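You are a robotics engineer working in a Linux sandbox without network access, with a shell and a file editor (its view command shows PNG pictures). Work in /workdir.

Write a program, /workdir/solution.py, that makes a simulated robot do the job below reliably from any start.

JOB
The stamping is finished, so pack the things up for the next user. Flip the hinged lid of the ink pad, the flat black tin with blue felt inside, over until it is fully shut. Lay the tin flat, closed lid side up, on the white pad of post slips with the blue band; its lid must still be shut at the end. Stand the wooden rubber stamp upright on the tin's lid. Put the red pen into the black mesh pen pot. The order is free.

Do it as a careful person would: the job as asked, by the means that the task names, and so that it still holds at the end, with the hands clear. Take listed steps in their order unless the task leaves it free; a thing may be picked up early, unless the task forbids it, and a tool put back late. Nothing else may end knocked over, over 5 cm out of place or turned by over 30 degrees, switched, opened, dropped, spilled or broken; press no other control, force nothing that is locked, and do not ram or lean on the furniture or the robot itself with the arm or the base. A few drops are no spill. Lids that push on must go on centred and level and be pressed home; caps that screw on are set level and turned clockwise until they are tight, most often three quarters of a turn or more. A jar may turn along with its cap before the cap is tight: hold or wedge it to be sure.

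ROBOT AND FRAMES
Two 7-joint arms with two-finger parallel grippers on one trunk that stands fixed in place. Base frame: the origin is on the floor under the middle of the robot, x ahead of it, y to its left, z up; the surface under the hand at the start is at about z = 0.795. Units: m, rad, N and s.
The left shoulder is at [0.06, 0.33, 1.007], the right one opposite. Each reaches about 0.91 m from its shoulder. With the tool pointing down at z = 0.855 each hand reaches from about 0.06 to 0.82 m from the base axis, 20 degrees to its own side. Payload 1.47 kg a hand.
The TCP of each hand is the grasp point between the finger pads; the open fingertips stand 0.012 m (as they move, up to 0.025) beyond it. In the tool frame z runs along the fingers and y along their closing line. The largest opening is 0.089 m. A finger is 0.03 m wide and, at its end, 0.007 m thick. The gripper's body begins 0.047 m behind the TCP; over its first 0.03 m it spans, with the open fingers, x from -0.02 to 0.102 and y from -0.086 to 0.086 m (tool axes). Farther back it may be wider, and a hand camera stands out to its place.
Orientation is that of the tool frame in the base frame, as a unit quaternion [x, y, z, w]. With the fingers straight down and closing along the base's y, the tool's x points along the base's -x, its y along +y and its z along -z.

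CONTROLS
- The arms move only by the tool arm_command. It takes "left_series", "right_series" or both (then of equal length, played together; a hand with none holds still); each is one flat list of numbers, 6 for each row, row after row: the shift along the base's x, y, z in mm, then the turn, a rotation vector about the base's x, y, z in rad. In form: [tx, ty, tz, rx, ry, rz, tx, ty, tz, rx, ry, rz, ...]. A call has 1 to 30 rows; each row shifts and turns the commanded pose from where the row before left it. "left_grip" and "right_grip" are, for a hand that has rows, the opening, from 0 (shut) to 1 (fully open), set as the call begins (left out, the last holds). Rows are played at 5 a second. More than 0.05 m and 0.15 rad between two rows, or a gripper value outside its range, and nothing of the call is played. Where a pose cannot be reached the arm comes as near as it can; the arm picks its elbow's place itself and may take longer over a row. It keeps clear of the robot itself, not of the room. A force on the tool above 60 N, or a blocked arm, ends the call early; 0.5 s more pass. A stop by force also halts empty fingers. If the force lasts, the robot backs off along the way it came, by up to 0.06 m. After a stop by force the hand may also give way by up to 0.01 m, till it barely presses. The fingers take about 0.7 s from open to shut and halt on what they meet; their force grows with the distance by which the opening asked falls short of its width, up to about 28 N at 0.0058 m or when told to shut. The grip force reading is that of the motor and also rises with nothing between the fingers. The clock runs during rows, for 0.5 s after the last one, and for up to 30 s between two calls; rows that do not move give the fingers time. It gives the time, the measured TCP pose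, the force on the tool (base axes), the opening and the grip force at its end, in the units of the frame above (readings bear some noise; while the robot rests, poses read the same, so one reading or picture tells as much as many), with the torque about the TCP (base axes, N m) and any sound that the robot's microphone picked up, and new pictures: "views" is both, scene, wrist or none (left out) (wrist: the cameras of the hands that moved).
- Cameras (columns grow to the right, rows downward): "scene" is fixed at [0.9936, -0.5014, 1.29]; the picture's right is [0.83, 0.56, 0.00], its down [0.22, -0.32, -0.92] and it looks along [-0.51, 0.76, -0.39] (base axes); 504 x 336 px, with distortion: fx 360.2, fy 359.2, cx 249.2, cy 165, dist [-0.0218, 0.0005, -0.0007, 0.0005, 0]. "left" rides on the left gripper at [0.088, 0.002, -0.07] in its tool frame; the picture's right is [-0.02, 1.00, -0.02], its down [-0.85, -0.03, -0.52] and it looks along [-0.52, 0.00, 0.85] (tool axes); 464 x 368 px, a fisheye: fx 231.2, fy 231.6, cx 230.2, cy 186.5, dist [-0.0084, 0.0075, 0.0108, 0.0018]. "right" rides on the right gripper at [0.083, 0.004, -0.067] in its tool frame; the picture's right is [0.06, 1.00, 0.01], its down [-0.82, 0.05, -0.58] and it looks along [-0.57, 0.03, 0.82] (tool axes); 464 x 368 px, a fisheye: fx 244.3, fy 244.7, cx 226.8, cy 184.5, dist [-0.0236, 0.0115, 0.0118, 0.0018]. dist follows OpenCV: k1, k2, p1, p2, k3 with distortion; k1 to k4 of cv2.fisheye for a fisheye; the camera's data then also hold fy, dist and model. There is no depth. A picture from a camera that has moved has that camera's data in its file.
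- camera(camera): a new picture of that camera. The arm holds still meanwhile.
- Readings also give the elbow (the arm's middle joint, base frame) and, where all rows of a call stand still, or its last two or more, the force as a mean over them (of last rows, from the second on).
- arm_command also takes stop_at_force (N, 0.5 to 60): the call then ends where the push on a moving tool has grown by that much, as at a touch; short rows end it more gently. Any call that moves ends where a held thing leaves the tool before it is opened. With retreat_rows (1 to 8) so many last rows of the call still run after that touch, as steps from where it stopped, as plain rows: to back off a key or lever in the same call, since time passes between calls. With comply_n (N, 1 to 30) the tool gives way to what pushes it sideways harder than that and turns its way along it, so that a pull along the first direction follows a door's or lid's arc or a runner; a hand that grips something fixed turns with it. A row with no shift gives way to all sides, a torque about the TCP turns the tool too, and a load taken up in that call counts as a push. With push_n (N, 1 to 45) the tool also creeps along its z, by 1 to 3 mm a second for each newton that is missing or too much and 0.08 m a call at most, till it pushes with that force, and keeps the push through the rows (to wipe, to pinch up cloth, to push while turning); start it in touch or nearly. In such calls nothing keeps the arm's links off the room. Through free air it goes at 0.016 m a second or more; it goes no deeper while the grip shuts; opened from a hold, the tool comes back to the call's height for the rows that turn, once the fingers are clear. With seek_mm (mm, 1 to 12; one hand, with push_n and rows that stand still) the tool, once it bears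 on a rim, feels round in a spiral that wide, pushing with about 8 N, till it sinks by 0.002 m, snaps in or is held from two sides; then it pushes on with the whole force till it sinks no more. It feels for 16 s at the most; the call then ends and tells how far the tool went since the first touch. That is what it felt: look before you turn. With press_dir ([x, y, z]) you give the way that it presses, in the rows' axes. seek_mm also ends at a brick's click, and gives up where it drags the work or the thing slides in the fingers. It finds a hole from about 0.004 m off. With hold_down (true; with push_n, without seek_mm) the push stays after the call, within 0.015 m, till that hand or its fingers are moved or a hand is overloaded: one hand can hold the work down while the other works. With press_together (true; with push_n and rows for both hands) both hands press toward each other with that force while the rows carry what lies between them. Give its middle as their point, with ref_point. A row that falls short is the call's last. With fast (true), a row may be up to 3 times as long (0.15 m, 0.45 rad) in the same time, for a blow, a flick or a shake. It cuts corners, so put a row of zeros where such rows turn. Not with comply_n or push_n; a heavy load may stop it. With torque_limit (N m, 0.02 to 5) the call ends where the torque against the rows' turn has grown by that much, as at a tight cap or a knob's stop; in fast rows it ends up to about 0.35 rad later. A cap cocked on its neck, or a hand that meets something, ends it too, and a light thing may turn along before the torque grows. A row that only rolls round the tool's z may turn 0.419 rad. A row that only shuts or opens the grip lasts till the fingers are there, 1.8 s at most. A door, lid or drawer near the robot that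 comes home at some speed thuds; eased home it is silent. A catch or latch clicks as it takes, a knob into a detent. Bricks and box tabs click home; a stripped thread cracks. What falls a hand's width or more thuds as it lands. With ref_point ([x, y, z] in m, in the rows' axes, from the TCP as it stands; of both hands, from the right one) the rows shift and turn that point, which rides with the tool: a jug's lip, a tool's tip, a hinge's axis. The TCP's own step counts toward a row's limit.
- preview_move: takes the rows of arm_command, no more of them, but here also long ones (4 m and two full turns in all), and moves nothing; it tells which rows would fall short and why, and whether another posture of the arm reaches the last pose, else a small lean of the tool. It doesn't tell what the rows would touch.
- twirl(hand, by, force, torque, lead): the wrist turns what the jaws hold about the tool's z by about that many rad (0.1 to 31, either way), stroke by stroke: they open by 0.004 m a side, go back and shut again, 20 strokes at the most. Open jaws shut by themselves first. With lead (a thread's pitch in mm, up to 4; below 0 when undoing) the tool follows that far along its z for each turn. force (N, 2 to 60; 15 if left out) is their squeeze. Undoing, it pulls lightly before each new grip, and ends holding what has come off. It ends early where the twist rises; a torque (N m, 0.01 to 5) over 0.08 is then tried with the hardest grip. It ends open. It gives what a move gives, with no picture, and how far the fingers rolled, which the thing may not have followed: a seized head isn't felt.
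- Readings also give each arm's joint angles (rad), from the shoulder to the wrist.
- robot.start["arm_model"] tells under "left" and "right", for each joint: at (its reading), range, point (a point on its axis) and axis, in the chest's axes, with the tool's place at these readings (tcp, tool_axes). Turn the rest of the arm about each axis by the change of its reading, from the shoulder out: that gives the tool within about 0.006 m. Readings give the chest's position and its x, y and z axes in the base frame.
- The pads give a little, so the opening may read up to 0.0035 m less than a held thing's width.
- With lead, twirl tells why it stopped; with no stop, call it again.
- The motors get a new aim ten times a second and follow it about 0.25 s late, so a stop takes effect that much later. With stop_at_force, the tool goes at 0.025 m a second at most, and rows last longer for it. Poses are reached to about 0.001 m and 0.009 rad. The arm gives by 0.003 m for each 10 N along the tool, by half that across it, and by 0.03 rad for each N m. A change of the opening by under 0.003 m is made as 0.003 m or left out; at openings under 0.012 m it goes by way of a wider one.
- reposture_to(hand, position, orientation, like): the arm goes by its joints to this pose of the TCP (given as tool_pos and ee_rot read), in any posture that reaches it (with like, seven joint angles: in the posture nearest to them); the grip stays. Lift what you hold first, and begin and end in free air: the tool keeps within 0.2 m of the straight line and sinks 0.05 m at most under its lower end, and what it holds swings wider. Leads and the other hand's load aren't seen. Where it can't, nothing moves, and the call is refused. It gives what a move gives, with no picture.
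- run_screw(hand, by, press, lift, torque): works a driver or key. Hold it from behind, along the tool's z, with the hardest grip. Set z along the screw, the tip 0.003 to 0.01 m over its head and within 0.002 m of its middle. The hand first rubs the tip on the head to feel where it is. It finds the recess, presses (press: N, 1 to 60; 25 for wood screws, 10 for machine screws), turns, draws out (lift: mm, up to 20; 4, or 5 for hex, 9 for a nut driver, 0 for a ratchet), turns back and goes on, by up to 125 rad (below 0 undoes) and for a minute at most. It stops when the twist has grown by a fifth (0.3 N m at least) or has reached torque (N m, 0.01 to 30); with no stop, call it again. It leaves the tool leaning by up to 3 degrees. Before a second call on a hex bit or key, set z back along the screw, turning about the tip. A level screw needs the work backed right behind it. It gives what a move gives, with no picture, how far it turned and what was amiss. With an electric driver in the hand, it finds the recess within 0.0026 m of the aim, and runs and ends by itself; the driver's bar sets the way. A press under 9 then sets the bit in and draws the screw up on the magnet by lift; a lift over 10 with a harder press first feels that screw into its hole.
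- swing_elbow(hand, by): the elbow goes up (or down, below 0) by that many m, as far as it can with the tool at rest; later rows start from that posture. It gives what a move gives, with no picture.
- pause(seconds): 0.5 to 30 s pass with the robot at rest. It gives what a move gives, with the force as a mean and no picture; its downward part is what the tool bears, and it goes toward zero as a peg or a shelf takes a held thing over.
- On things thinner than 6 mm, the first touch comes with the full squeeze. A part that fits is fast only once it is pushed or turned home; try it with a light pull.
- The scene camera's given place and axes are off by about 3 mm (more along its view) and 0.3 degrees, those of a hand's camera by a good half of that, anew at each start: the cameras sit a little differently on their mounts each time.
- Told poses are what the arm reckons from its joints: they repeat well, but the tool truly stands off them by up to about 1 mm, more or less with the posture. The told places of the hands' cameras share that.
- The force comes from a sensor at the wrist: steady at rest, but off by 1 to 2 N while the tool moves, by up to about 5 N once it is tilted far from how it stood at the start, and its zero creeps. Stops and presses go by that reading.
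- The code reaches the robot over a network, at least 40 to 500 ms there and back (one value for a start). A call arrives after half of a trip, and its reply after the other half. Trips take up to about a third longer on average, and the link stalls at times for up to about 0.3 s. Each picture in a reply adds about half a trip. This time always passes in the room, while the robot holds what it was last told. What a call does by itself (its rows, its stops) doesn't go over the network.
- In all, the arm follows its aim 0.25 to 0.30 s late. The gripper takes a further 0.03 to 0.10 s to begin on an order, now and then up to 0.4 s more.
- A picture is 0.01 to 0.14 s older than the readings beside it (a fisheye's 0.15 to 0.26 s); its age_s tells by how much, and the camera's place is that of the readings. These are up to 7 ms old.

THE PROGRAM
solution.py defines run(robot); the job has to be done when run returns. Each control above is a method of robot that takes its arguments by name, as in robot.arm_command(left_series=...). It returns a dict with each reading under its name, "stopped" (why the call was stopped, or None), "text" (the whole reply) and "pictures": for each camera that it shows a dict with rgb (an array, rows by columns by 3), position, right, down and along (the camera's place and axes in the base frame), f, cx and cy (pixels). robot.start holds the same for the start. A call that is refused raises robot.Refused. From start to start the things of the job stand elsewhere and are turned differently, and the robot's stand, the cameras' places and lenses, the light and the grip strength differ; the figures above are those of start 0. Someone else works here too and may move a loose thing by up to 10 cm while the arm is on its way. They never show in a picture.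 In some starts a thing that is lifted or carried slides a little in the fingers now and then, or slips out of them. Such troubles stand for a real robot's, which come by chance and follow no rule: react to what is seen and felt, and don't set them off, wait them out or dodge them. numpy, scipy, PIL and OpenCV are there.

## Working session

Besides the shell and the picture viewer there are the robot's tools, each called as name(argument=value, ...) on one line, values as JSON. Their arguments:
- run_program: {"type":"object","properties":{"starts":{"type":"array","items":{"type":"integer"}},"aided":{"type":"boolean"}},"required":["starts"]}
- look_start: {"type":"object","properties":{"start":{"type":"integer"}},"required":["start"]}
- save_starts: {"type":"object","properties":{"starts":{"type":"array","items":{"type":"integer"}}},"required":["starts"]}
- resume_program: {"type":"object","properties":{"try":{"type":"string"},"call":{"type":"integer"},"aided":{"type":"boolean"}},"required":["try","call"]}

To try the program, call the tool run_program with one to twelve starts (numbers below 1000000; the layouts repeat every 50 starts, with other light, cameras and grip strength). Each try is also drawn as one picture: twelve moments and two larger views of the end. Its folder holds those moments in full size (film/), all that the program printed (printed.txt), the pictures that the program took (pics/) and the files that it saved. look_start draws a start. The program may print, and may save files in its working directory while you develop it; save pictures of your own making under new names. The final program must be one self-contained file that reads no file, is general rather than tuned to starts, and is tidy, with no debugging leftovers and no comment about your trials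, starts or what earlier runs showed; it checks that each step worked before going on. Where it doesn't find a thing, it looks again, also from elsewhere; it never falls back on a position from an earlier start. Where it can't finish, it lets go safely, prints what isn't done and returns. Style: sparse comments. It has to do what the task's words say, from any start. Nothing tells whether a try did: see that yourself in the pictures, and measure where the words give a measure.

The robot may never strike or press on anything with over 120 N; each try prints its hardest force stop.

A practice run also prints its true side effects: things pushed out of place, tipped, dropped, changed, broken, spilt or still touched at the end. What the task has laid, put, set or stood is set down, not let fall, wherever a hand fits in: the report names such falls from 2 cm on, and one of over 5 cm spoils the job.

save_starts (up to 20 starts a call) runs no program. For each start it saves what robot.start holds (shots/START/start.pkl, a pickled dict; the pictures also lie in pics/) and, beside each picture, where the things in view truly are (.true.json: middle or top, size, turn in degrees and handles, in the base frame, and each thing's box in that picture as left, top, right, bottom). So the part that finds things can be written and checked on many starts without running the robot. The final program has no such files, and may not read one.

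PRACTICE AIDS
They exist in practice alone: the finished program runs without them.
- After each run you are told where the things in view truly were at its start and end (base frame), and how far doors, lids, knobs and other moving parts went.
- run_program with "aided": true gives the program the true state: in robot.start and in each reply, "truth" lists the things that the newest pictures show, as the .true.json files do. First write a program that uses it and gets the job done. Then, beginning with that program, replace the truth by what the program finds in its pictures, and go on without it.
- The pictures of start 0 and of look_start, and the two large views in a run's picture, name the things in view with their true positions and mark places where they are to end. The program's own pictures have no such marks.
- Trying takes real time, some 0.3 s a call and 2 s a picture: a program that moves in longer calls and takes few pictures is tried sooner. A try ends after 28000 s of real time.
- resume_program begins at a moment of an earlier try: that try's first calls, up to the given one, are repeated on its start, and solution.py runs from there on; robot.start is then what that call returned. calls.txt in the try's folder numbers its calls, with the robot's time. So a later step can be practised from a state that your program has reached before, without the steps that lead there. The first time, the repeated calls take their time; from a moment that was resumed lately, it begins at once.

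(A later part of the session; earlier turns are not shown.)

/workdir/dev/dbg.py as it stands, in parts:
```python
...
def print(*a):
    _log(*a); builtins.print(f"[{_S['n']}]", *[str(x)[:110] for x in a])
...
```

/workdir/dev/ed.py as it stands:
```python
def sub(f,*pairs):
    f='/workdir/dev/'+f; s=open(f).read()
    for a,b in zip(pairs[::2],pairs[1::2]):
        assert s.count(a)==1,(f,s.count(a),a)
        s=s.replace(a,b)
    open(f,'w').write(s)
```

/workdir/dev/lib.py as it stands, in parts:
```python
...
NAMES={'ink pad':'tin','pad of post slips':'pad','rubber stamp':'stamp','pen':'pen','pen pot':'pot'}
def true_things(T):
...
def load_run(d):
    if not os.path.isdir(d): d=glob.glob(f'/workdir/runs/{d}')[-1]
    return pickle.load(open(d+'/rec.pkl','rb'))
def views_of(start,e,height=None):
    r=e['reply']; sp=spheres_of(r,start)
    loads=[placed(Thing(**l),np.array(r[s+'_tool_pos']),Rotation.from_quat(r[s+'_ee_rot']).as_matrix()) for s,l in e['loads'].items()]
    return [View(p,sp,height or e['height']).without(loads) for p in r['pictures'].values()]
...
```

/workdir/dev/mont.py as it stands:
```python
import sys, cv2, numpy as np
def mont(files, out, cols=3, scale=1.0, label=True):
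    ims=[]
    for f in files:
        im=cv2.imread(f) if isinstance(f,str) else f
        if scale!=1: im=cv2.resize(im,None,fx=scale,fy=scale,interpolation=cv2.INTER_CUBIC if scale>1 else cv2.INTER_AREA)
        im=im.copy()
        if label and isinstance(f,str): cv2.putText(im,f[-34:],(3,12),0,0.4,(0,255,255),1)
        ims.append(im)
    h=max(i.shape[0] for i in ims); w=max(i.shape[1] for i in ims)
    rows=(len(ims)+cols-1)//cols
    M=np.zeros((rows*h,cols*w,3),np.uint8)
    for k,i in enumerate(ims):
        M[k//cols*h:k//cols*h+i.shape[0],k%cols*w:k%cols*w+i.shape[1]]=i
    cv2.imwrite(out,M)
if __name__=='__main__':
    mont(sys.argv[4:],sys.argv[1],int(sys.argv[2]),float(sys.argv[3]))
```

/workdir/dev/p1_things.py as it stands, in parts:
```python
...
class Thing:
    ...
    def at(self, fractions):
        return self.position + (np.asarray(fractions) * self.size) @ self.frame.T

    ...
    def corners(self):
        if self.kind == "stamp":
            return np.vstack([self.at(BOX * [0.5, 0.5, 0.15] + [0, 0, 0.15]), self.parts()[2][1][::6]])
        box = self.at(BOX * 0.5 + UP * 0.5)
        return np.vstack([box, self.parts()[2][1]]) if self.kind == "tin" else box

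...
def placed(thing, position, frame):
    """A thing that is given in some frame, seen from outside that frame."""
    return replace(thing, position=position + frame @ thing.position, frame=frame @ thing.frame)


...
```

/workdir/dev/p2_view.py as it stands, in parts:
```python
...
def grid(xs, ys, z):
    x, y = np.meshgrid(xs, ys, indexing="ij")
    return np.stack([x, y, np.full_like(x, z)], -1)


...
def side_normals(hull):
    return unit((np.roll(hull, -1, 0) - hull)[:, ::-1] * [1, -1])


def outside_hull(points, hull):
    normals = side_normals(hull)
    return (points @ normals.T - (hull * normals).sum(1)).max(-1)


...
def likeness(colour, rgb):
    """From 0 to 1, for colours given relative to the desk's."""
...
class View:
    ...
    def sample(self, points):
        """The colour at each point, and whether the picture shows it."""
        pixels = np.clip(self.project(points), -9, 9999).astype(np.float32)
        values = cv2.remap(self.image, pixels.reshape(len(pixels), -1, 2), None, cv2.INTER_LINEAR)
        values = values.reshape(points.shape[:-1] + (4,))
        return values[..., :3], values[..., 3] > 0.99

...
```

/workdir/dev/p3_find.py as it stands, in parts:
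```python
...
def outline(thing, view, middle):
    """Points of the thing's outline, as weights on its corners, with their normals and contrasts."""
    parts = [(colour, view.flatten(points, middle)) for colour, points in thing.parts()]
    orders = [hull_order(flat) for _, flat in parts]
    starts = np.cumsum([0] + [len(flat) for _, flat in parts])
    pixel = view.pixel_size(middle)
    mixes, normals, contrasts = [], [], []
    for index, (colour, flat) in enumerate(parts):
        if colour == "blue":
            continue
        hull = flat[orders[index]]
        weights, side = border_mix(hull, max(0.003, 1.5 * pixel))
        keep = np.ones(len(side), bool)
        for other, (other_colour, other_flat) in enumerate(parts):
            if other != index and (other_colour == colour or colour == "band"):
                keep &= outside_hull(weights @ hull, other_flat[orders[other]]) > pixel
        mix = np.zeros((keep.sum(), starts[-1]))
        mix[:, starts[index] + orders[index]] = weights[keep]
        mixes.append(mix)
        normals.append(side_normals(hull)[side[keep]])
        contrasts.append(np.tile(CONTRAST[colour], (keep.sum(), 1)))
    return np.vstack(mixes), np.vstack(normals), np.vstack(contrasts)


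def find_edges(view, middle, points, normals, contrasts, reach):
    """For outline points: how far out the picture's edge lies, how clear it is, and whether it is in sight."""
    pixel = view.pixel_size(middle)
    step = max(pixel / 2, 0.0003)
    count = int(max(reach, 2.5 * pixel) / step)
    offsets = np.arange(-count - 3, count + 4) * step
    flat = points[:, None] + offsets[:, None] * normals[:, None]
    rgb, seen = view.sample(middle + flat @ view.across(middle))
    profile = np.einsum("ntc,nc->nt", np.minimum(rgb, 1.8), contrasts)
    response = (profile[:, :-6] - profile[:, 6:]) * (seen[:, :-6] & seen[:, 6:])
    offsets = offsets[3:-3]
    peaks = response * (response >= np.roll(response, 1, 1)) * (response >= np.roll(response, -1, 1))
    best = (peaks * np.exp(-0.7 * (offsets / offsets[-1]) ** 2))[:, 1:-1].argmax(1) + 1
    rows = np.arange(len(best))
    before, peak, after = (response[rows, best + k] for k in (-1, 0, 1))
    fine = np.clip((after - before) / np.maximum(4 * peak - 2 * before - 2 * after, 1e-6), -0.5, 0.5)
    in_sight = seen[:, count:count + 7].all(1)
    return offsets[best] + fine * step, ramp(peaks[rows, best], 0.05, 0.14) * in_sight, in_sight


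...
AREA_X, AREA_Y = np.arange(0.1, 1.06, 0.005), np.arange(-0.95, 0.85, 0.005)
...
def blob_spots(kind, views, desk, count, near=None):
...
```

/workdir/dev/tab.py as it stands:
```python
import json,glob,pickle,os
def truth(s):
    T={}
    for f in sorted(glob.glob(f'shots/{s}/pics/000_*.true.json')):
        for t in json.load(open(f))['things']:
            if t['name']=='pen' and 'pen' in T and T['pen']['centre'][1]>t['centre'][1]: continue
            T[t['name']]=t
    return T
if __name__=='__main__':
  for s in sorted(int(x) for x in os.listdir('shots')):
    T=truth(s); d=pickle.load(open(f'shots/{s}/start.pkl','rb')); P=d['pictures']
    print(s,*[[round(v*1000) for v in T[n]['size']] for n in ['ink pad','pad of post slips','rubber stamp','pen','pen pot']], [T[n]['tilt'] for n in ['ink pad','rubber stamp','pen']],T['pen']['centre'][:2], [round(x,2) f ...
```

```bash
cd /workdir; cut -c1-200 runs/007_start3/log.txt | head -90
```

```text
[3 8.5]  find stamp sc 0.93 at [ 0.459 -0.015  0.765] yaw -135 tilt 0 size [59.9 31.2 78.7] ERR [-3.  0.  1.] yaw 1 tilt 0 0.5s
[3 8.5]  find tin sc 0.98 at [ 0.789 -0.171  0.736] yaw -102 tilt 0 size [105.7  70.1  13.7] lid 95 ERR [-2.  0.  3.] yaw 1 tilt 0 2.5s
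[3 8.5]  find pad sc 0.34 at [ 0.93  -0.502  0.731] yaw 67 tilt 0 size [146.6 103.7   8.9] ERR [ 159. -589.    1.] yaw 10 tilt 0 0.9s
[3 8.5]  find pot sc 0.96 at [0.817 0.322 0.773] yaw -8 tilt 0 size [81.6 81.6 95. ] ERR [-4.  2. -1.] yaw 31 tilt 0 0.2s
[3 8.5]  find pen sc 0.93 at [0.559 0.287 0.738] yaw -92 tilt 0 size [134.8   9.6   9.8] ERR [-1. -1.  7.] yaw -1 tilt 0 0.6s
[3 8.5]  find pad sc 0.34 at [ 0.93  -0.502  0.731] yaw 67 tilt 0 size [146.6 103.7   8.9] ERR [ 159. -589.    1.] yaw 10 tilt 0 0.9s
[7 21.9]  find stamp sc 0.95 at [ 0.459 -0.014  0.762] yaw -136 tilt 0 size [59.6 30.9 78.7] ERR [-3.  1. -2.] yaw -0 tilt 0 0.0s
[7 21.9]  find tin sc 0.97 at [ 0.79  -0.17   0.734] yaw -103 tilt 0 size [106.   70.2  13.7] lid 95 ERR [-1.  1.  1.] yaw 0 tilt 0 0.0s
[7 21.9]  find pad sc 0.22 at [ 0.913 -0.487  0.736] yaw 80 tilt 0 size [161.2 114.    9.7] ERR [ 142. -574.    6.] yaw 23 tilt 0 0.8s
[7 21.9]  find pot sc 0.94 at [0.818 0.323 0.772] yaw -14 tilt 0 size [81.4 81.4 95.2] ERR [-3.  3. -2.] yaw 25 tilt 0 0.0s
[7 21.9]  find pen sc 0.93 at [0.56  0.288 0.736] yaw -92 tilt 0 size [133.7   9.5   9.7] ERR [-0. -0.  5.] yaw -1 tilt 0 0.0s
[7 21.9]  find pad sc 0.22 at [ 0.913 -0.487  0.736] yaw 80 tilt 0 size [161.2 114.    9.7] ERR [ 142. -574.    6.] yaw 23 tilt 0 0.7s
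[11 33.3]  find stamp sc 1.00 at [ 0.459 -0.015  0.764] yaw -136 tilt 0 size [59.8 30.7 78.9] ERR [-3.  0. -0.] yaw -0 tilt 0 0.0s
[11 33.3]  find tin sc 0.98 at [ 0.79  -0.171  0.735] yaw -103 tilt 0 size [106.7  70.9  13.9] lid 95 ERR [-1.  0.  2.] yaw 0 tilt 0 0.0s
[11 33.3]  find pad sc 0.00 at [0.    0.    0.004] yaw 0 tilt 0 size [148. 105.   9.] ERR [-771.  -87. -726.] yaw -57 tilt 0 0.7s
[11 33.3]  find pot sc 0.95 at [0.818 0.321 0.773] yaw -17 tilt 0 size [81.9 81.9 95.2] ERR [-3.  1. -1.] yaw 22 tilt 0 0.0s
[11 33.3]  find pen sc 0.92 at [0.56  0.29  0.734] yaw -92 tilt 0 size [132.5   9.4   9.7] ERR [-0.  2.  3.] yaw -1 tilt 0 0.0s
[11 33.3]  find pad sc 0.00 at [0.    0.    0.004] yaw 0 tilt 0 size [148. 105.   9.] ERR [-771.  -87. -726.] yaw -57 tilt 0 0.7s
[14 41.2]  find stamp sc 1.00 at [ 0.46  -0.014  0.764] yaw -135 tilt 0 size [60.2 30.7 79.5] ERR [-2.  1. -0.] yaw 1 tilt 0 0.0s
[14 41.2]  find tin sc 0.95 at [ 0.791 -0.17   0.732] yaw -102 tilt 0 size [106.2  70.1  13.8] lid 93 ERR [ 0.  1. -1.] yaw 1 tilt 0 0.0s
[14 41.2]  find pad sc 0.22 at [ 0.933 -0.548  0.736] yaw 69 tilt 0 size [152.6 108.1   9.3] ERR [ 162. -635.    6.] yaw 12 tilt 0 0.7s
[14 41.2]  find pot sc 0.95 at [0.819 0.322 0.772] yaw -14 tilt 0 size [81.5 81.5 95.4] ERR [-2.  2. -2.] yaw 25 tilt 0 0.0s
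[14 41.2]  find pen sc 0.95 at [0.559 0.291 0.734] yaw -92 tilt 0 size [130.7   9.3   9.6] ERR [-1.  3.  3.] yaw -1 tilt 0 0.0s
[14 41.2]  find pad sc 0.22 at [ 0.933 -0.548  0.736] yaw 69 tilt 0 size [152.6 108.1   9.3] ERR [ 162. -635.    6.] yaw 12 tilt 0 0.7s
[14 41.2] height 0.7249
[18 57.4]    stop: stopped in row 14 (right hand): the force on the tool changed by as much as heard: None [[0.6995, -0.0508, 0.7499]]
[19 58.6]    stop: stopped in row 3 (right hand): the force on the tool changed by as much as  heard: None [[0.6994, -0.0508, 0.7499]]
[19 58.6] touch right 0.7 q [0.403, 1.087, 0.016, 0.995, -0.014, 1.052, 0.005]
[20 60.0] height 0.7256
[20 60.0] STEP lid missing ['pad']
[22 63.4]  find tin sc 0.95 at [ 0.792 -0.173  0.733] yaw -102 tilt 0 size [108.2  71.5  14. ] lid 92 ERR [ 1. -2.  0.] yaw 1 tilt 0 0.0s
[28 76.2]  find tin sc 1.00 at [ 0.789 -0.171  0.733] yaw -102 tilt 0 size [109.8  72.4  14.2] lid 0 ERR [-2.  0.  0.] yaw 1 tilt 0 0.0s
[31 82.2]    stop: stopped in row 10 (right hand): the force on the tool changed by as much as heard: click [[0.7689, -0.1677, 0.7684]]
[32 83.6]    stop: stopped in row 4 (right hand): the force on the tool changed by as much as  heard: None [[0.7687, -0.1679, 0.7684]]
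[32 83.6] touch right 0.8 q [0.241, 0.939, -0.023, 1.314, 0.033, 0.592, -0.017]
[33 86.5]    stop: stopped in row 12 (right hand): the force on the tool changed by as much as heard: None [[0.7703, -0.1677, 0.7682]]
[37 94.7]  find stamp sc 0.92 at [ 0.46  -0.015  0.765] yaw -136 tilt 0 size [60.  30.7 79.5] ERR [-2.  0.  1.] yaw 0 tilt 0 0.0s
[37 94.7]  find tin sc 1.00 at [ 0.791 -0.17   0.733] yaw -103 tilt 0 size [107.6  70.6  13.9] lid 0 ERR [-1. -0.  0.] yaw 0 tilt 0 0.0s
[37 94.7]  find pad sc 0.10 at [0.387 0.859 0.73 ] yaw 91 tilt 0 size [145.9 103.5   8.9] ERR [-384.  772.    0.] yaw 34 tilt 0 0.5s
[37 94.7]  find pot sc 0.95 at [0.818 0.322 0.773] yaw -15 tilt 0 size [81.5 81.5 95.1] ERR [-3.  2. -1.] yaw 24 tilt 0 0.0s
[37 94.7]  find pen sc 0.92 at [0.56  0.289 0.73 ] yaw -92 tilt 0 size [131.5   9.4   9.6] ERR [-0.  1. -1.] yaw -1 tilt 0 0.0s
[37 94.7]  find pad sc 0.10 at [0.387 0.859 0.73 ] yaw 91 tilt 0 size [145.9 103.5   8.9] ERR [-384.  772.    0.] yaw 34 tilt 0 0.5s
[41 103.0]  find stamp sc 0.95 at [ 0.459 -0.014  0.765] yaw -136 tilt 0 size [59.4 30.3 79. ] ERR [-3.  1.  1.] yaw -0 tilt 0 0.0s
[41 103.0]  find tin sc 1.00 at [ 0.791 -0.169  0.733] yaw -103 tilt 0 size [107.1  70.4  13.9] lid 0 ERR [-1.  1.  0.] yaw 0 tilt 0 0.0s
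[41 103.0]  find pad sc 0.00 at [0.    0.    0.004] yaw 0 tilt 0 size [148. 105.   9.] ERR [-771.  -87. -726.] yaw -57 tilt 0 0.5s
[41 103.0]  find pot sc 0.94 at [0.818 0.323 0.773] yaw -14 tilt 0 size [81.4 81.4 95.1] ERR [-3.  3. -1.] yaw 25 tilt 0 0.0s
[41 103.0]  find pen sc 0.93 at [0.559 0.29  0.73 ] yaw -92 tilt 0 size [131.6   9.4   9.6] ERR [-1.  2. -1.] yaw -1 tilt 0 0.0s
[41 103.0]  find pad sc 0.00 at [0.    0.    0.004] yaw 0 tilt 0 size [148. 105.   9.] ERR [-771.  -87. -726.] yaw -57 tilt 0 0.5s
[45 113.8]  find stamp sc 0.99 at [ 0.459 -0.015  0.765] yaw -136 tilt 0 size [59.8 30.1 79.2] ERR [-3.  0.  1.] yaw 0 tilt 0 0.0s
[45 113.8]  find tin sc 1.00 at [ 0.791 -0.17   0.733] yaw -102 tilt 0 size [107.1  70.7  13.9] lid 0 ERR [-1. -0.  0.] yaw 1 tilt 0 0.0s
[45 113.8]  find pad sc 0.00 at [0.    0.    0.004] yaw 0 tilt 0 size [148. 105.   9.] ERR [-771.  -87. -726.] yaw -57 tilt 0 0.6s
[45 113.8]  find pot sc 0.95 at [0.818 0.322 0.773] yaw -17 tilt 0 size [81.7 81.7 95.2] ERR [-3.  2. -1.] yaw 22 tilt 0 0.0s
[45 113.8]  find pen sc 0.93 at [0.56  0.291 0.731] yaw -92 tilt 0 size [131.8   9.4   9.7] ERR [-0.  3. -0.] yaw -1 tilt 0 0.0s
[45 113.8]  find pad sc 0.00 at [0.    0.    0.004] yaw 0 tilt 0 size [148. 105.   9.] ERR [-771.  -87. -726.] yaw -57 tilt 0 0.6s
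[48 121.3]  find stamp sc 1.00 at [ 0.46  -0.014  0.765] yaw -136 tilt 0 size [60.2 30.2 79.6] ERR [-2.  1.  1.] yaw 0 tilt 0 0.0s
[48 121.3]  find tin sc 1.00 at [ 0.791 -0.17   0.733] yaw -103 tilt 0 size [106.6  70.2  13.8] lid 0 ERR [-1.  0.  0.] yaw 0 tilt 0 0.0s
[48 121.3]  find pad sc 0.99 at [0.772 0.089 0.73 ] yaw 57 tilt 0 size [143.9 102.9   9. ] ERR [ 1.  2. -0.] yaw -0 tilt 0 0.7s
[48 121.3]  find pot sc 0.94 at [0.818 0.322 0.773] yaw -20 tilt 0 size [81.2 81.2 95.5] ERR [-3.  2. -1.] yaw 19 tilt 0 0.0s
[48 121.3]  find pen sc 0.95 at [0.56  0.292 0.731] yaw -92 tilt 0 size [131.4   9.4   9.6] ERR [-0.  4. -0.] yaw -1 tilt 0 0.0s
[48 121.3] STEP tin missing []
[48 121.3] plan tin right final=True cost 2.20 (grasp 1.65) pitch 0.60->0.60 roll 1.15->0.47 to [0.772 0.089 0.741] 0.2s
[51 131.7]  find tin sc 1.00 at [ 0.792 -0.172  0.734] yaw -103 tilt 0 size [108.5  71.2  14. ] lid 0 ERR [ 0. -2.  1.] yaw 0 tilt 0 0.0s
[53 133.7]  find tin sc 1.00 at [ 0.793 -0.172  0.734] yaw -103 tilt 0 size [109.   71.5  14.1] lid 0 ERR [ 1. -2.  1.] yaw 0 tilt 0 0.0s
[56 138.8]    stop: stopped in row 9 (right hand): the force on the tool changed by as much as  heard: None [[0.7892, -0.1867, 0.7443]]
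[57 140.2]    stop: stopped in row 4 (right hand): the force on the tool changed by as much as  heard: None [[0.789, -0.1866, 0.7443]]
[57 140.2] touch right -0.6 q [0.218, 1.257, -0.4, 0.857, 1.107, 1.129, -1.782]
[59 142.9] grip right (0.0,) 0.0699
[60 143.7] grip right (None,) 0.0699
[63 149.1]  find pad sc 0.40 at [0.765 0.053 0.73 ] yaw 56 tilt 0 size [149.2 106.2   9.3] ERR [ -6. -34.   0.] yaw -1 tilt 0 0.5s
[63 149.1] Setback: the pad can't be made out where it was.
[66 157.8]    stop: stopped in row 9 (right hand): the force on the tool changed by as much as  heard: None [[0.5966, -0.085, 0.7549]]
[67 159.3]    stop: stopped in row 5 (right hand): the force on the tool changed by as much as  heard: None [[0.5969, -0.0846, 0.7545]]
[67 159.3] touch right 4.4 q [1.007, 0.698, -0.48, 1.96, 1.962, 0.145, -1.632]
[68 160.3] grip right (0.089,) 0.0888
[74 174.1]  find stamp sc 0.93 at [ 0.46  -0.015  0.765] yaw -135 tilt 0 size [60.1 30.4 79.7] ERR [-2.  0.  1.] yaw 1 tilt 0 0.0s
[74 174.1]  find tin sc 1.00 at [ 0.61  -0.076  0.733] yaw -155 tilt 0 size [106.7  69.3  13.8] lid 0 ERR [-2.  2. -0.] yaw -0 tilt 0 0.0s
[74 174.1]  find pad sc 0.99 at [0.77 0.09 0.73] yaw 57 tilt 0 size [144.4 102.4   9.1] ERR [-1.  3. -0.] yaw -0 tilt 0 0.0s
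[74 174.1]  find pot sc 0.95 at [0.818 0.322 0.773] yaw -20 tilt 0 size [81.6 81.6 95.1] ERR [-3.  2. -1.] yaw 19 tilt 0 0.0s
[74 174.1]  find pen sc 0.92 at [0.56  0.289 0.731] yaw -92 tilt 0 size [131.2   9.4   9.6] ERR [-0.  1. -0.] yaw -1 tilt 0 0.0s
[74 174.1] STEP tin missing []
[74 174.1] plan tin right final=True cost 1.63 (grasp 0.72) pitch 0.60->0.60 roll -0.00->0.46 to [0.77  0.09  0.741] 0.2s
[77 181.8]  find tin sc 1.00 at [ 0.61  -0.079  0.733] yaw -155 tilt 0 size [109.1  71.   14.1] lid 0 ERR [-2. -1. -0.] yaw -0 tilt 0 0.0s
[79 183.9]  find tin sc 1.00 at [ 0.61  -0.079  0.733] yaw -155 tilt 0 size [109.6  71.7  14.2] lid 0 ERR [-2. -1. -0.] yaw -0 tilt 0 0.0s
[82 188.6]    stop: stopped in row 7 (right hand): the force on the tool changed by as much as  heard: None [[0.6077, -0.0806, 0.7443]]
[83 189.8]    stop: stopped in row 3 (right hand): the force on the tool changed by as much as  heard: None [[0.6077, -0.0806, 0.7442]]
[83 189.8] touch right -0.0 q [0.457, 0.658, -0.075, 2.164, -0.209, -0.284, 0.197]
[85 192.5] grip right (0.0,) 0.0703
[86 193.3] grip right (None,) 0.0703
[89 198.7]  find pad sc 0.16 at [0.77 0.09 0.73] yaw 57 tilt 0 size [144.  102.7   9.1] ERR [-1.  3. -0.] yaw -0 tilt 0 0.5s
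[89 198.7] Setback: the pad can't be made out where it was.
```

```bash
cd /workdir; cut -c1-200 runs/007_start5/log.txt | tail -22; cat runs/007_start2/log.txt | cut -c1-200
```

```text
[22 59.1]    stop: stopped in row 10 (right hand): the force on the tool changed by as much as heard: click [[0.4531, -0.339, 0.7666]]
[26 69.2]  find stamp sc 1.00 at [ 0.383 -0.162  0.765] yaw -127 tilt 0 size [59.7 30.4 75.7] ERR [1. 3. 0.] yaw 0 tilt 0 0.0s
[26 69.2]  find tin sc 0.98 at [ 0.444 -0.319  0.735] yaw 27 tilt 0 size [104.2  68.3  13.5] lid 0 ERR [0. 2. 1.] yaw -0 tilt 0 0.0s
[26 69.2]  find pad sc 1.00 at [ 0.538 -0.121  0.732] yaw -178 tilt 0 size [141.3  99.6   8.4] ERR [1. 4. 0.] yaw -0 tilt 0 0.0s
[26 69.2]  find pot sc 0.93 at [0.71  0.102 0.774] yaw -2 tilt 0 size [81.8 81.8 92.4] ERR [-1. -1. -2.] yaw 49 tilt 0 0.0s
[26 69.2]  find pen sc 0.94 at [0.39  0.02  0.733] yaw -37 tilt 0 size [132.4   9.8   9.9] ERR [0. 4. 1.] yaw -0 tilt 0 0.0s
[26 69.2] STEP tin missing []
[26 69.2] plan tin right final=True cost 0.04 (grasp 0.02) pitch 0.00->0.00 roll 0.44->-0.38 to [ 0.538 -0.121  0.743] 0.2s
[29 77.2]  find tin sc 1.00 at [ 0.444 -0.32   0.735] yaw 27 tilt 0 size [104.3  68.7  13.5] lid 0 ERR [-0.  1.  1.] yaw -0 tilt 0 0.0s
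[31 79.6]  find tin sc 1.00 at [ 0.405 -0.376  0.735] yaw 27 tilt 0 size [104.   68.4  13.5] lid 0 ERR [1. 0. 1.] yaw 0 tilt 0 0.6s
[32 81.6] plan tin right final=True cost 0.35 (grasp 0.33) pitch 0.00->0.00 roll 0.61->-0.38 to [ 0.538 -0.121  0.743] 0.2s
[34 84.2]  find tin sc 1.00 at [ 0.404 -0.375  0.735] yaw 27 tilt 0 size [104.5  68.9  13.6] lid 0 ERR [0. 1. 1.] yaw 0 tilt 0 0.0s
[36 86.7]  find tin sc 1.00 at [ 0.404 -0.376  0.735] yaw 27 tilt 0 size [104.3  68.6  13.5] lid 0 ERR [0. 0. 1.] yaw 0 tilt 0 0.0s
[39 91.7]    stop: stopped in row 7 (right hand): the force on the tool changed by as much as  heard: None [[0.4038, -0.3758, 0.7399]]
[40 93.1]    stop: stopped in row 3 (right hand): the force on the tool changed by as much as  heard: None [[0.4038, -0.3758, 0.7399]]
[40 93.1] touch right -0.1 q [-0.061, 0.143, -0.065, 2.69, 0.026, 0.312, -0.628]
[42 96.3] grip right (0.0,) 0.0693
[43 97.3] grip right (None,) 0.0693
[45 101.4]    stop: stopped in row 9 (right hand): the held thing left the tool; the commanded  heard: thud [[0.4878, -0.2147, 0.8469]]
[45 101.4] Setback: the tin slipped out of the fingers.
[48 108.6]  find stamp sc 1.00 at [ 0.383 -0.162  0.765] yaw -127 tilt 0 size [59.8 30.4 75.9] ERR [1. 3. 0.] yaw 0 tilt 0 0.0s
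[48 108.6] real 95 cpu 8
[3 8.8]  find stamp sc 0.85 at [ 0.443 -0.21   0.85 ] yaw -68 tilt 0 size [65.7 33.7 84.7] ERR [1. 2. 2.] yaw -1 tilt 0 0.5s
[3 8.8] real 12 cpu 4
```

```bash
cd /workdir; cat > /tmp/a.py <<'E'
exec(open('dev/lib.py').read())
start,rec=load_run('007_start3')
print([e['n'] for e in rec])
ims=[]
for n in (3,63):
    e=[e for e in rec if e['n']==n][0]
    for k,p in e['reply']['pictures'].items():
        im=np.array(p['rgb'])[...,::-1]; im=cv2.resize(im,(464,int(464*im.shape[0]/im.shape[1]))); c=np.zeros((368,464,3),np.uint8); c[:im.shape[0]]=im; ims.append(c)
e=[e for e in rec if e['n']==48][0]
ims.append(np.array(e['reply']['pictures']['left']['rgb'])[...,::-1])
cv2.imwrite('view/a.png',np.vstack([np.hstack(ims[:3]),np.hstack(ims[3:6])]))
E
python3 /tmp/a.py; sed -n 150,215p runs/007_start3/log.txt | grep -v "find \(stamp\|pot\|pen\)" | cut -c1-200
```

```text
[3, 7, 11, 14, 22, 28, 37, 41, 45, 48, 51, 53, 63, 74, 77, 79, 89, 99, 102, 104, 114, 124, 127, 129, 139, 149, 152, 154, 164, 174, 177, 179, 189, 199, 202, 204, 217, 220, 234, 237, 252, 255, 269, 272, 286, 289, 303, 306, 320]
[164 348.0]  find pad sc 0.17 at [0.77 0.09 0.73] yaw 57 tilt 0 size [143.9 102.5   9.2] ERR [-1.  3.  0.] yaw -0 tilt 0 0.6s
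[164 348.0] Setback: the pad can't be made out where it was.
[167 356.4]    stop: stopped in row 9 (right hand): the force on the tool changed by as much as  heard: None [[0.6067, -0.0807, 0.756]]
[168 357.8]    stop: stopped in row 4 (right hand): the force on the tool changed by as much as  heard: None [[0.6067, -0.0806, 0.7558]]
[168 357.8] touch right 4.7 q [0.483, 0.627, -0.12, 2.173, -0.311, -0.267, 0.309]
[169 358.8] grip right (0.089,) 0.0884
[174 368.9]  find tin sc 1.00 at [ 0.611 -0.075  0.733] yaw -155 tilt 0 size [106.9  69.2  14. ] lid 0 ERR [-2.  3. -0.] yaw 1 tilt 0 0.0s
[174 368.9]  find pad sc 0.99 at [0.77 0.09 0.73] yaw 57 tilt 0 size [144.1 102.2   9.3] ERR [-1.  3.  0.] yaw -0 tilt 0 0.0s
[174 368.9]  in pot pen sc 0.45 at [0.818 0.322 0.79 ] yaw 0 tilt 90 size [131.2   9.4   9.6] ERR [-8.  2.  2.] yaw -1 tilt 58
[174 368.9] STEP tin missing []
[174 368.9] plan tin right final=True cost 1.62 (grasp 0.72) pitch 0.60->0.60 roll -0.00->0.46 to [0.77  0.09  0.742] 0.3s
[177 377.6]  find tin sc 1.00 at [ 0.611 -0.079  0.733] yaw -155 tilt 0 size [109.   71.   14.3] lid 0 ERR [-2. -1. -0.] yaw 1 tilt 0 0.0s
[179 379.7]  find tin sc 1.00 at [ 0.611 -0.079  0.733] yaw -156 tilt 0 size [109.7  71.7  14.4] lid 0 ERR [-2. -1.  0.] yaw 0 tilt 0 0.0s
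[182 384.5]    stop: stopped in row 8 (right hand): the force on the tool changed by as much as  heard: None [[0.6087, -0.0805, 0.7446]]
[183 385.9]    stop: stopped in row 4 (right hand): the force on the tool changed by as much as  heard: None [[0.6088, -0.0804, 0.7446]]
[183 385.9] touch right 0.4 q [0.499, 0.663, -0.15, 2.145, -0.377, -0.274, 0.377]
[185 388.6] grip right (0.0,) 0.0699
[186 389.4] grip right (None,) 0.0699
[189 394.8]  find pad sc 0.20 at [0.77 0.09 0.73] yaw 57 tilt 0 size [144.1 102.8   9.3] ERR [-1.  3.  0.] yaw -0 tilt 0 0.5s
[189 394.8] Setback: the pad can't be made out where it was.
[192 404.3]    stop: stopped in row 15 (right hand): the force on the tool changed by as much as heard: None [[0.6083, -0.081, 0.7511]]
[193 405.8]    stop: stopped in row 4 (right hand): the force on the tool changed by as much as  heard: None [[0.608, -0.0807, 0.7509]]
[193 405.8] touch right -0.4 q [0.503, 0.646, -0.152, 2.162, -0.363, -0.284, 0.361]
[194 406.8] grip right (0.089,) 0.0888
[199 416.6]  find tin sc 1.00 at [ 0.611 -0.076  0.733] yaw -155 tilt 0 size [106.7  69.1  14. ] lid 0 ERR [-2.  3. -0.] yaw -0 tilt 0 0.0s
[199 416.6]  find pad sc 0.99 at [0.77 0.09 0.73] yaw 57 tilt 0 size [144.1 102.2   9.3] ERR [-1.  3.  0.] yaw -0 tilt 0 0.0s
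[199 416.6]  in pot pen sc 0.45 at [0.818 0.322 0.79 ] yaw 0 tilt 90 size [131.2   9.4   9.6] ERR [-8.  2.  2.] yaw -1 tilt 58
[199 416.6] STEP tin missing []
[199 416.6] plan tin right final=True cost 1.61 (grasp 0.72) pitch 0.60->0.60 roll 0.00->0.46 to [0.77  0.09  0.742] 0.2s
[202 425.3]  find tin sc 1.00 at [ 0.611 -0.08   0.733] yaw -155 tilt 0 size [108.9  70.9  14.3] lid 0 ERR [-2. -1. -0.] yaw -0 tilt 0 0.0s
[204 427.4]  find tin sc 1.00 at [ 0.611 -0.08   0.733] yaw -155 tilt 0 size [109.6  71.7  14.5] lid 0 ERR [-2. -1.  0.] yaw -0 tilt 0 0.0s
[207 432.2]    stop: stopped in row 8 (right hand): the force on the tool changed by as much as  heard: None [[0.6091, -0.0813, 0.7443]]
[208 433.4]    stop: stopped in row 3 (right hand): the force on the tool changed by as much as  heard: None [[0.6091, -0.0813, 0.7443]]
[208 433.4] touch right 0.0 q [0.487, 0.661, -0.143, 2.142, -0.405, -0.267, 0.393]
[210 436.1] grip right (0.0,) 0.0699
[211 436.9] grip right (None,) 0.0699
[213 439.9]    stop: stopped in row 5 (right hand): the held thing left the tool; the commanded  heard: None [[0.647, -0.041, 0.8008]]
[213 439.9] Setback: the tin slipped out of the fingers.
[217 448.4]  find tin sc 1.00 at [ 0.612 -0.075  0.733] yaw -157 tilt 0 size [106.5  68.9  14.1] lid 0 ERR [-2.  4. -0.] yaw 1 tilt 0 3.0s
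[217 448.4]  find pad sc 0.99 at [0.77 0.09 0.73] yaw 57 tilt 0 size [144.  102.2   9.4] ERR [-1.  3.  0.] yaw -0 tilt 0 0.0s
[217 448.4]  in pot pen sc 0.45 at [0.819 0.322 0.79 ] yaw 0 tilt 90 size [131.2   9.4   9.6] ERR [-7.  2.  2.] yaw -1 tilt 58
[217 448.4] STEP lid missing []
[220 460.4]  find tin sc 1.00 at [ 0.613 -0.08   0.733] yaw -158 tilt 0 size [108.6  70.1  14.3] lid 0 ERR [-1. -1. -0.] yaw 0 tilt 0 0.0s
[223 466.1]    stop: stopped in row 10 (right hand): the force on the tool changed by as much as heard: None [[0.6038, -0.0557, 0.765]]
[224 467.4]    stop: stopped in row 4 (right hand): the force on the tool changed by as much as  heard: None [[0.6039, -0.0558, 0.765]]
[224 467.4] touch right 1.1 q [0.304, 0.731, 0.202, 1.613, -0.192, 0.817, 0.12]
[225 470.0]    stop: stopped in row 10 (right hand): the force on the tool changed by as much as heard: None [[0.6065, -0.0539, 0.7651]]
[226 474.0]    stop: stopped in row 17 (right hand): the force on the tool changed by as much as heard: None [[0.6091, -0.0525, 0.7651]]
[227 480.0] Setback: the right hand was held up: it fell short.
[228 482.2] grip right (0.03,) 0.03
[229 483.6] Setback: the right hand was held up: it fell short.
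[230 484.6] grip right (0.06,) 0.0599
[234 492.6]  find tin sc 0.95 at [ 0.606 -0.067  0.733] yaw -157 tilt 0 size [107.5  69.6  14.2] lid 0 ERR [ 0. -2. -0.] yaw 1 tilt 0 0.0s
[234 492.6]  find pad sc 0.99 at [0.77  0.089 0.73 ] yaw 57 tilt 0 size [144.1 102.1   9.4] ERR [-1.  2.  0.] yaw -0 tilt 0 0.0s
```

View /workdir/view/a.png

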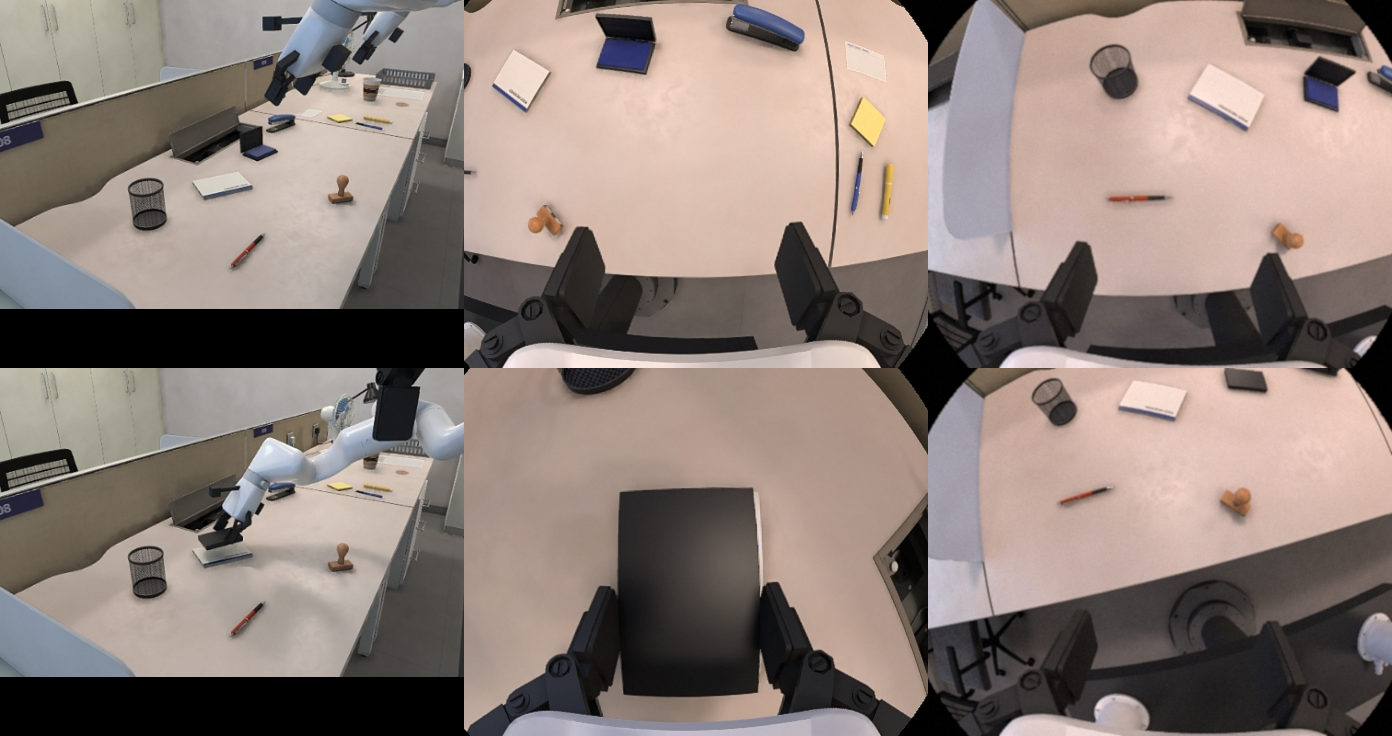

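```bash
cd /workdir/dev; python3 - <<'E'
from ed import sub
sub('p3_find.py','''        keep = np.ones(len(side), bool)
        for other, (other_colour, other_flat) in enumerate(parts):
            if other != index and (other_colour == colour or colour == "band"):
                keep &= outside_hull(weights @ hull, other_flat[orders[other]]) > pixel
''','''        beside = weights @ hull + pixel * side_normals(hull)[side]
        keep = np.ones(len(side), bool)
        for other, (other_colour, other_flat) in enumerate(parts):
            if other != index and (other_colour == colour or colour == "band"):
                keep &= outside_hull(beside, other_flat[orders[other]]) > 0.7 * pixel
''')
sub('p3_find.py','''    return offsets[best] + fine''','''    return offsets[best] + fine''')
E
cd ..; cat dev/t3.py; cat > /tmp/a.py <<'E'
exec(open('dev/lib.py').read())
start,rec=load_run('007_start3')
ims=[]
for n in (3,):
    e=[e for e in rec if e['n']==n][0]; V=views_of(start,e,0.7256); T=true_things(e['reply']['truth'])
    for v in V:
        print(v.sample(T['pad'].at([[0,0,1],[0,0.46,1],[0,-.46,1],[0,.9,0],[0,-.9,0]]))[0].round(2).tolist())
    print(blob_spots('pad',V,0.7256,8))
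    P=grid(AREA_X,AREA_Y,0.735)
    for c in ('white','band'):
        ims.append(np.hstack([(likeness(c,v.sample(P)[0])*v.sample(P)[1]*200+v.sample(P)[1]*50)[::-1,::-1] for v in V]))
cv2.imwrite('view/a.png',np.vstack(ims))
E
python3 /tmp/a.py
```

```text
exec(open('dev/lib.py').read())
from multiprocessing import Pool
cv2.setNumThreads(1)
def err(f,t):
    per=2*np.pi if f.kind in('pen','pad') or f.lid>0.2 else np.pi
    return f"{f.kind} {f.score:.2f} d{np.linalg.norm(f.middle[:2]-t.middle[:2])*1000:3.0f} y{0 if f.kind=='pot' else np.degrees(wrap(f.yaw-t.yaw,per)):3.0f} s{(f.size.max()/t.size.max()-1)*100:3.0f}"+(f" l{np.degrees(f.lid-t.lid):3.0f}" if f.kind=='tin' else '')
def one(s):
    st=pickle.load(open(f'shots/{s}/start.pkl','rb')); T=true_things(truth(s))
    t0=time.time()
    sp=spheres_of(st,st); V=[View(p,sp,0.75) for p in st['pictures'].values()]
    z=desk_height(V); zt=T['tin'].position[2]
    o=f"{s:2d} dz {(z-zt)*1000:3.0f} {time.time()-t0:.1f}s"
    for k in USUAL_SIZE:
        f=search(usual(k),V,blob_spots(k,V,z,4),lambda p:z,spread(rise=0.005))
        o+=" | "+err(f,T[k])
    return o+f" {time.time()-t0:.0f}s"
with Pool(2) as p:
    for o in p.imap(one,[int(a) for a in sys.argv[1:]] or sorted(int(x) for x in os.listdir('shots'))): print(o,flush=True)
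[[1.0700000524520874, 1.1299999952316284, 1.1200000047683716], [0.49000000953674316, 0.550000011920929, 0.6499999761581421], [1.0800000429153442, 1.1100000143051147, 1.100000023841858], [0.9900000095367432, 0.9800000190734863, 0.9800000190734863], [0.9900000095367432, 0.9800000190734863, 0.9800000190734863]]
[[1.090000033378601, 1.1299999952316284, 1.149999976158142], [0.3700000047683716, 0.44999998807907104, 0.6600000262260437], [1.0700000524520874, 1.100000023841858, 1.1200000047683716], [0.9599999785423279, 0.9700000286102295, 0.9700000286102295], [1.0099999904632568, 1.0, 1.0099999904632568]]
[[1.1100000143051147, 1.159999966621399, 1.1699999570846558], [0.5600000023841858, 0.6100000143051147, 0.7699999809265137], [1.0800000429153442, 1.1200000047683716, 1.1100000143051147], [1.0299999713897705, 1.0299999713897705, 1.0199999809265137], [1.0399999618530273, 1.0399999618530273, 1.0299999713897705]]
[array([ 0.795, -0.17 ,  0.   ]), array([0.52, 0.67, 0.  ]), array([ 0.88, -0.48,  0.  ]), array([0.255, 0.325, 0.   ]), array([0.775, 0.1  , 0.   ]), array([0.26 , 0.255, 0.   ]), array([0.59, 0.67, 0.  ]), array([0.25 , 0.395, 0.   ])][ WARN:0@0.429] global loadsave.cpp:1063 imwrite_ Unsupported depth image for selected encoder is fallbacked to CV_8U.
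```

View /workdir/view/a.png

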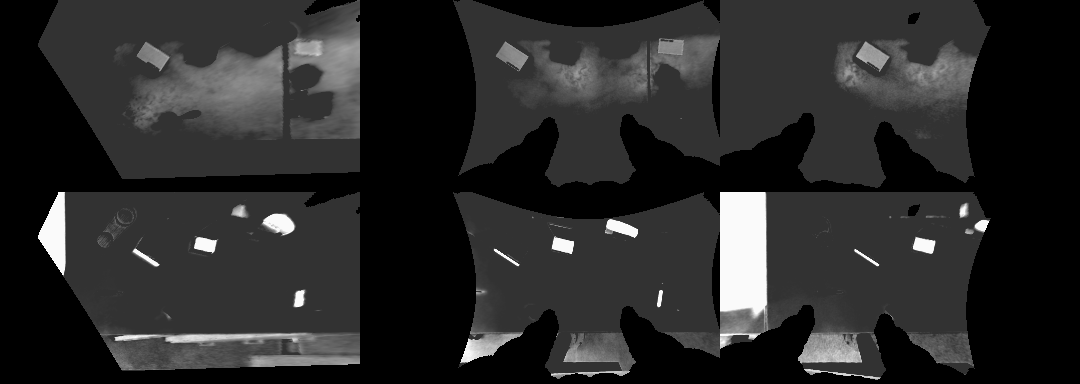

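```bash
cd /workdir; cat > /tmp/a.py <<'E'
exec(open('dev/lib.py').read())
first=True
for d in sorted(glob.glob('runs/00[67]*')):
    start,rec=load_run(d)
    for e in rec:
        for s,l in e['loads'].items():
            r=e['reply']; h=placed(Thing(**l),np.array(r[s+'_tool_pos']),Rotation.from_quat(r[s+'_ee_rot']).as_matrix())
            T=[t for t in r['truth'] if NAMES.get(t['name'])==h.kind]; t=min(T,key=lambda t:np.linalg.norm(h.middle-t['centre']))
            if first or h.kind=='pen' and 'start0' in d: print(t); first=False
            print(d[5:],e['n'],h.kind,((h.middle-t['centre'])*1000).round(),'foot',round((h.corners()[:,2].min()-t['foot_top_z'][0])*1000),'tilt',t['tilt'])
E
python3 /tmp/a.py
```

```text
{'name': 'ink pad', 'centre': [0.7, -0.208, 0.778], 'size': [0.107, 0.07, 0.014], 'yaw': 64.0, 'tilt': 0, 'foot_top_z': [0.771, 0.785]}
006_start1 42 tin [0. 1. 1.] foot 1 tilt 0
006_start1 66 pen [-0.  1. -1.] foot 0 tilt 79
006_start1 88 stamp [2. 4. 4.] foot 2 tilt 0
007_start0 41 tin [-3. -0.  2.] foot 1 tilt 0
{'name': 'pen', 'centre': [0.781, 0.56, 0.99], 'size': [0.142, 0.012, 0.01], 'yaw': -157.0, 'tilt': 78, 'foot_top_z': [0.92, 1.06]}
007_start0 66 pen [-1.  0. -4.] foot -2 tilt 78
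007_start0 88 stamp [-2.  1.  4.] foot 1 tilt 1
007_start3 63 tin [-1. -2.  3.] foot 6 tilt 3
007_start3 89 tin [-2. -3.  7.] foot 10 tilt 4
007_start3 114 pen [-1. -0. -4.] foot 0 tilt 78
007_start3 139 tin [-3. -2.  1.] foot 0 tilt 0
007_start3 164 tin [-1. -3.  5.] foot 7 tilt 2
007_start3 189 tin [-2. -2.  0.] foot 0 tilt 1
007_start4 41 tin [ 0. -2.  1.] foot 0 tilt 0
007_start4 65 pen [ 1. -0.  3.] foot 10 tilt 70
007_start4 86 stamp [-1.  3.  3.] foot 1 tilt 0
007_start7 41 tin [-2. -0.  1.] foot 1 tilt 0
007_start7 66 pen [ 0. -1. -6.] foot -1 tilt 83
007_start7 88 stamp [0. 0. 1.] foot 0 tilt 0
```

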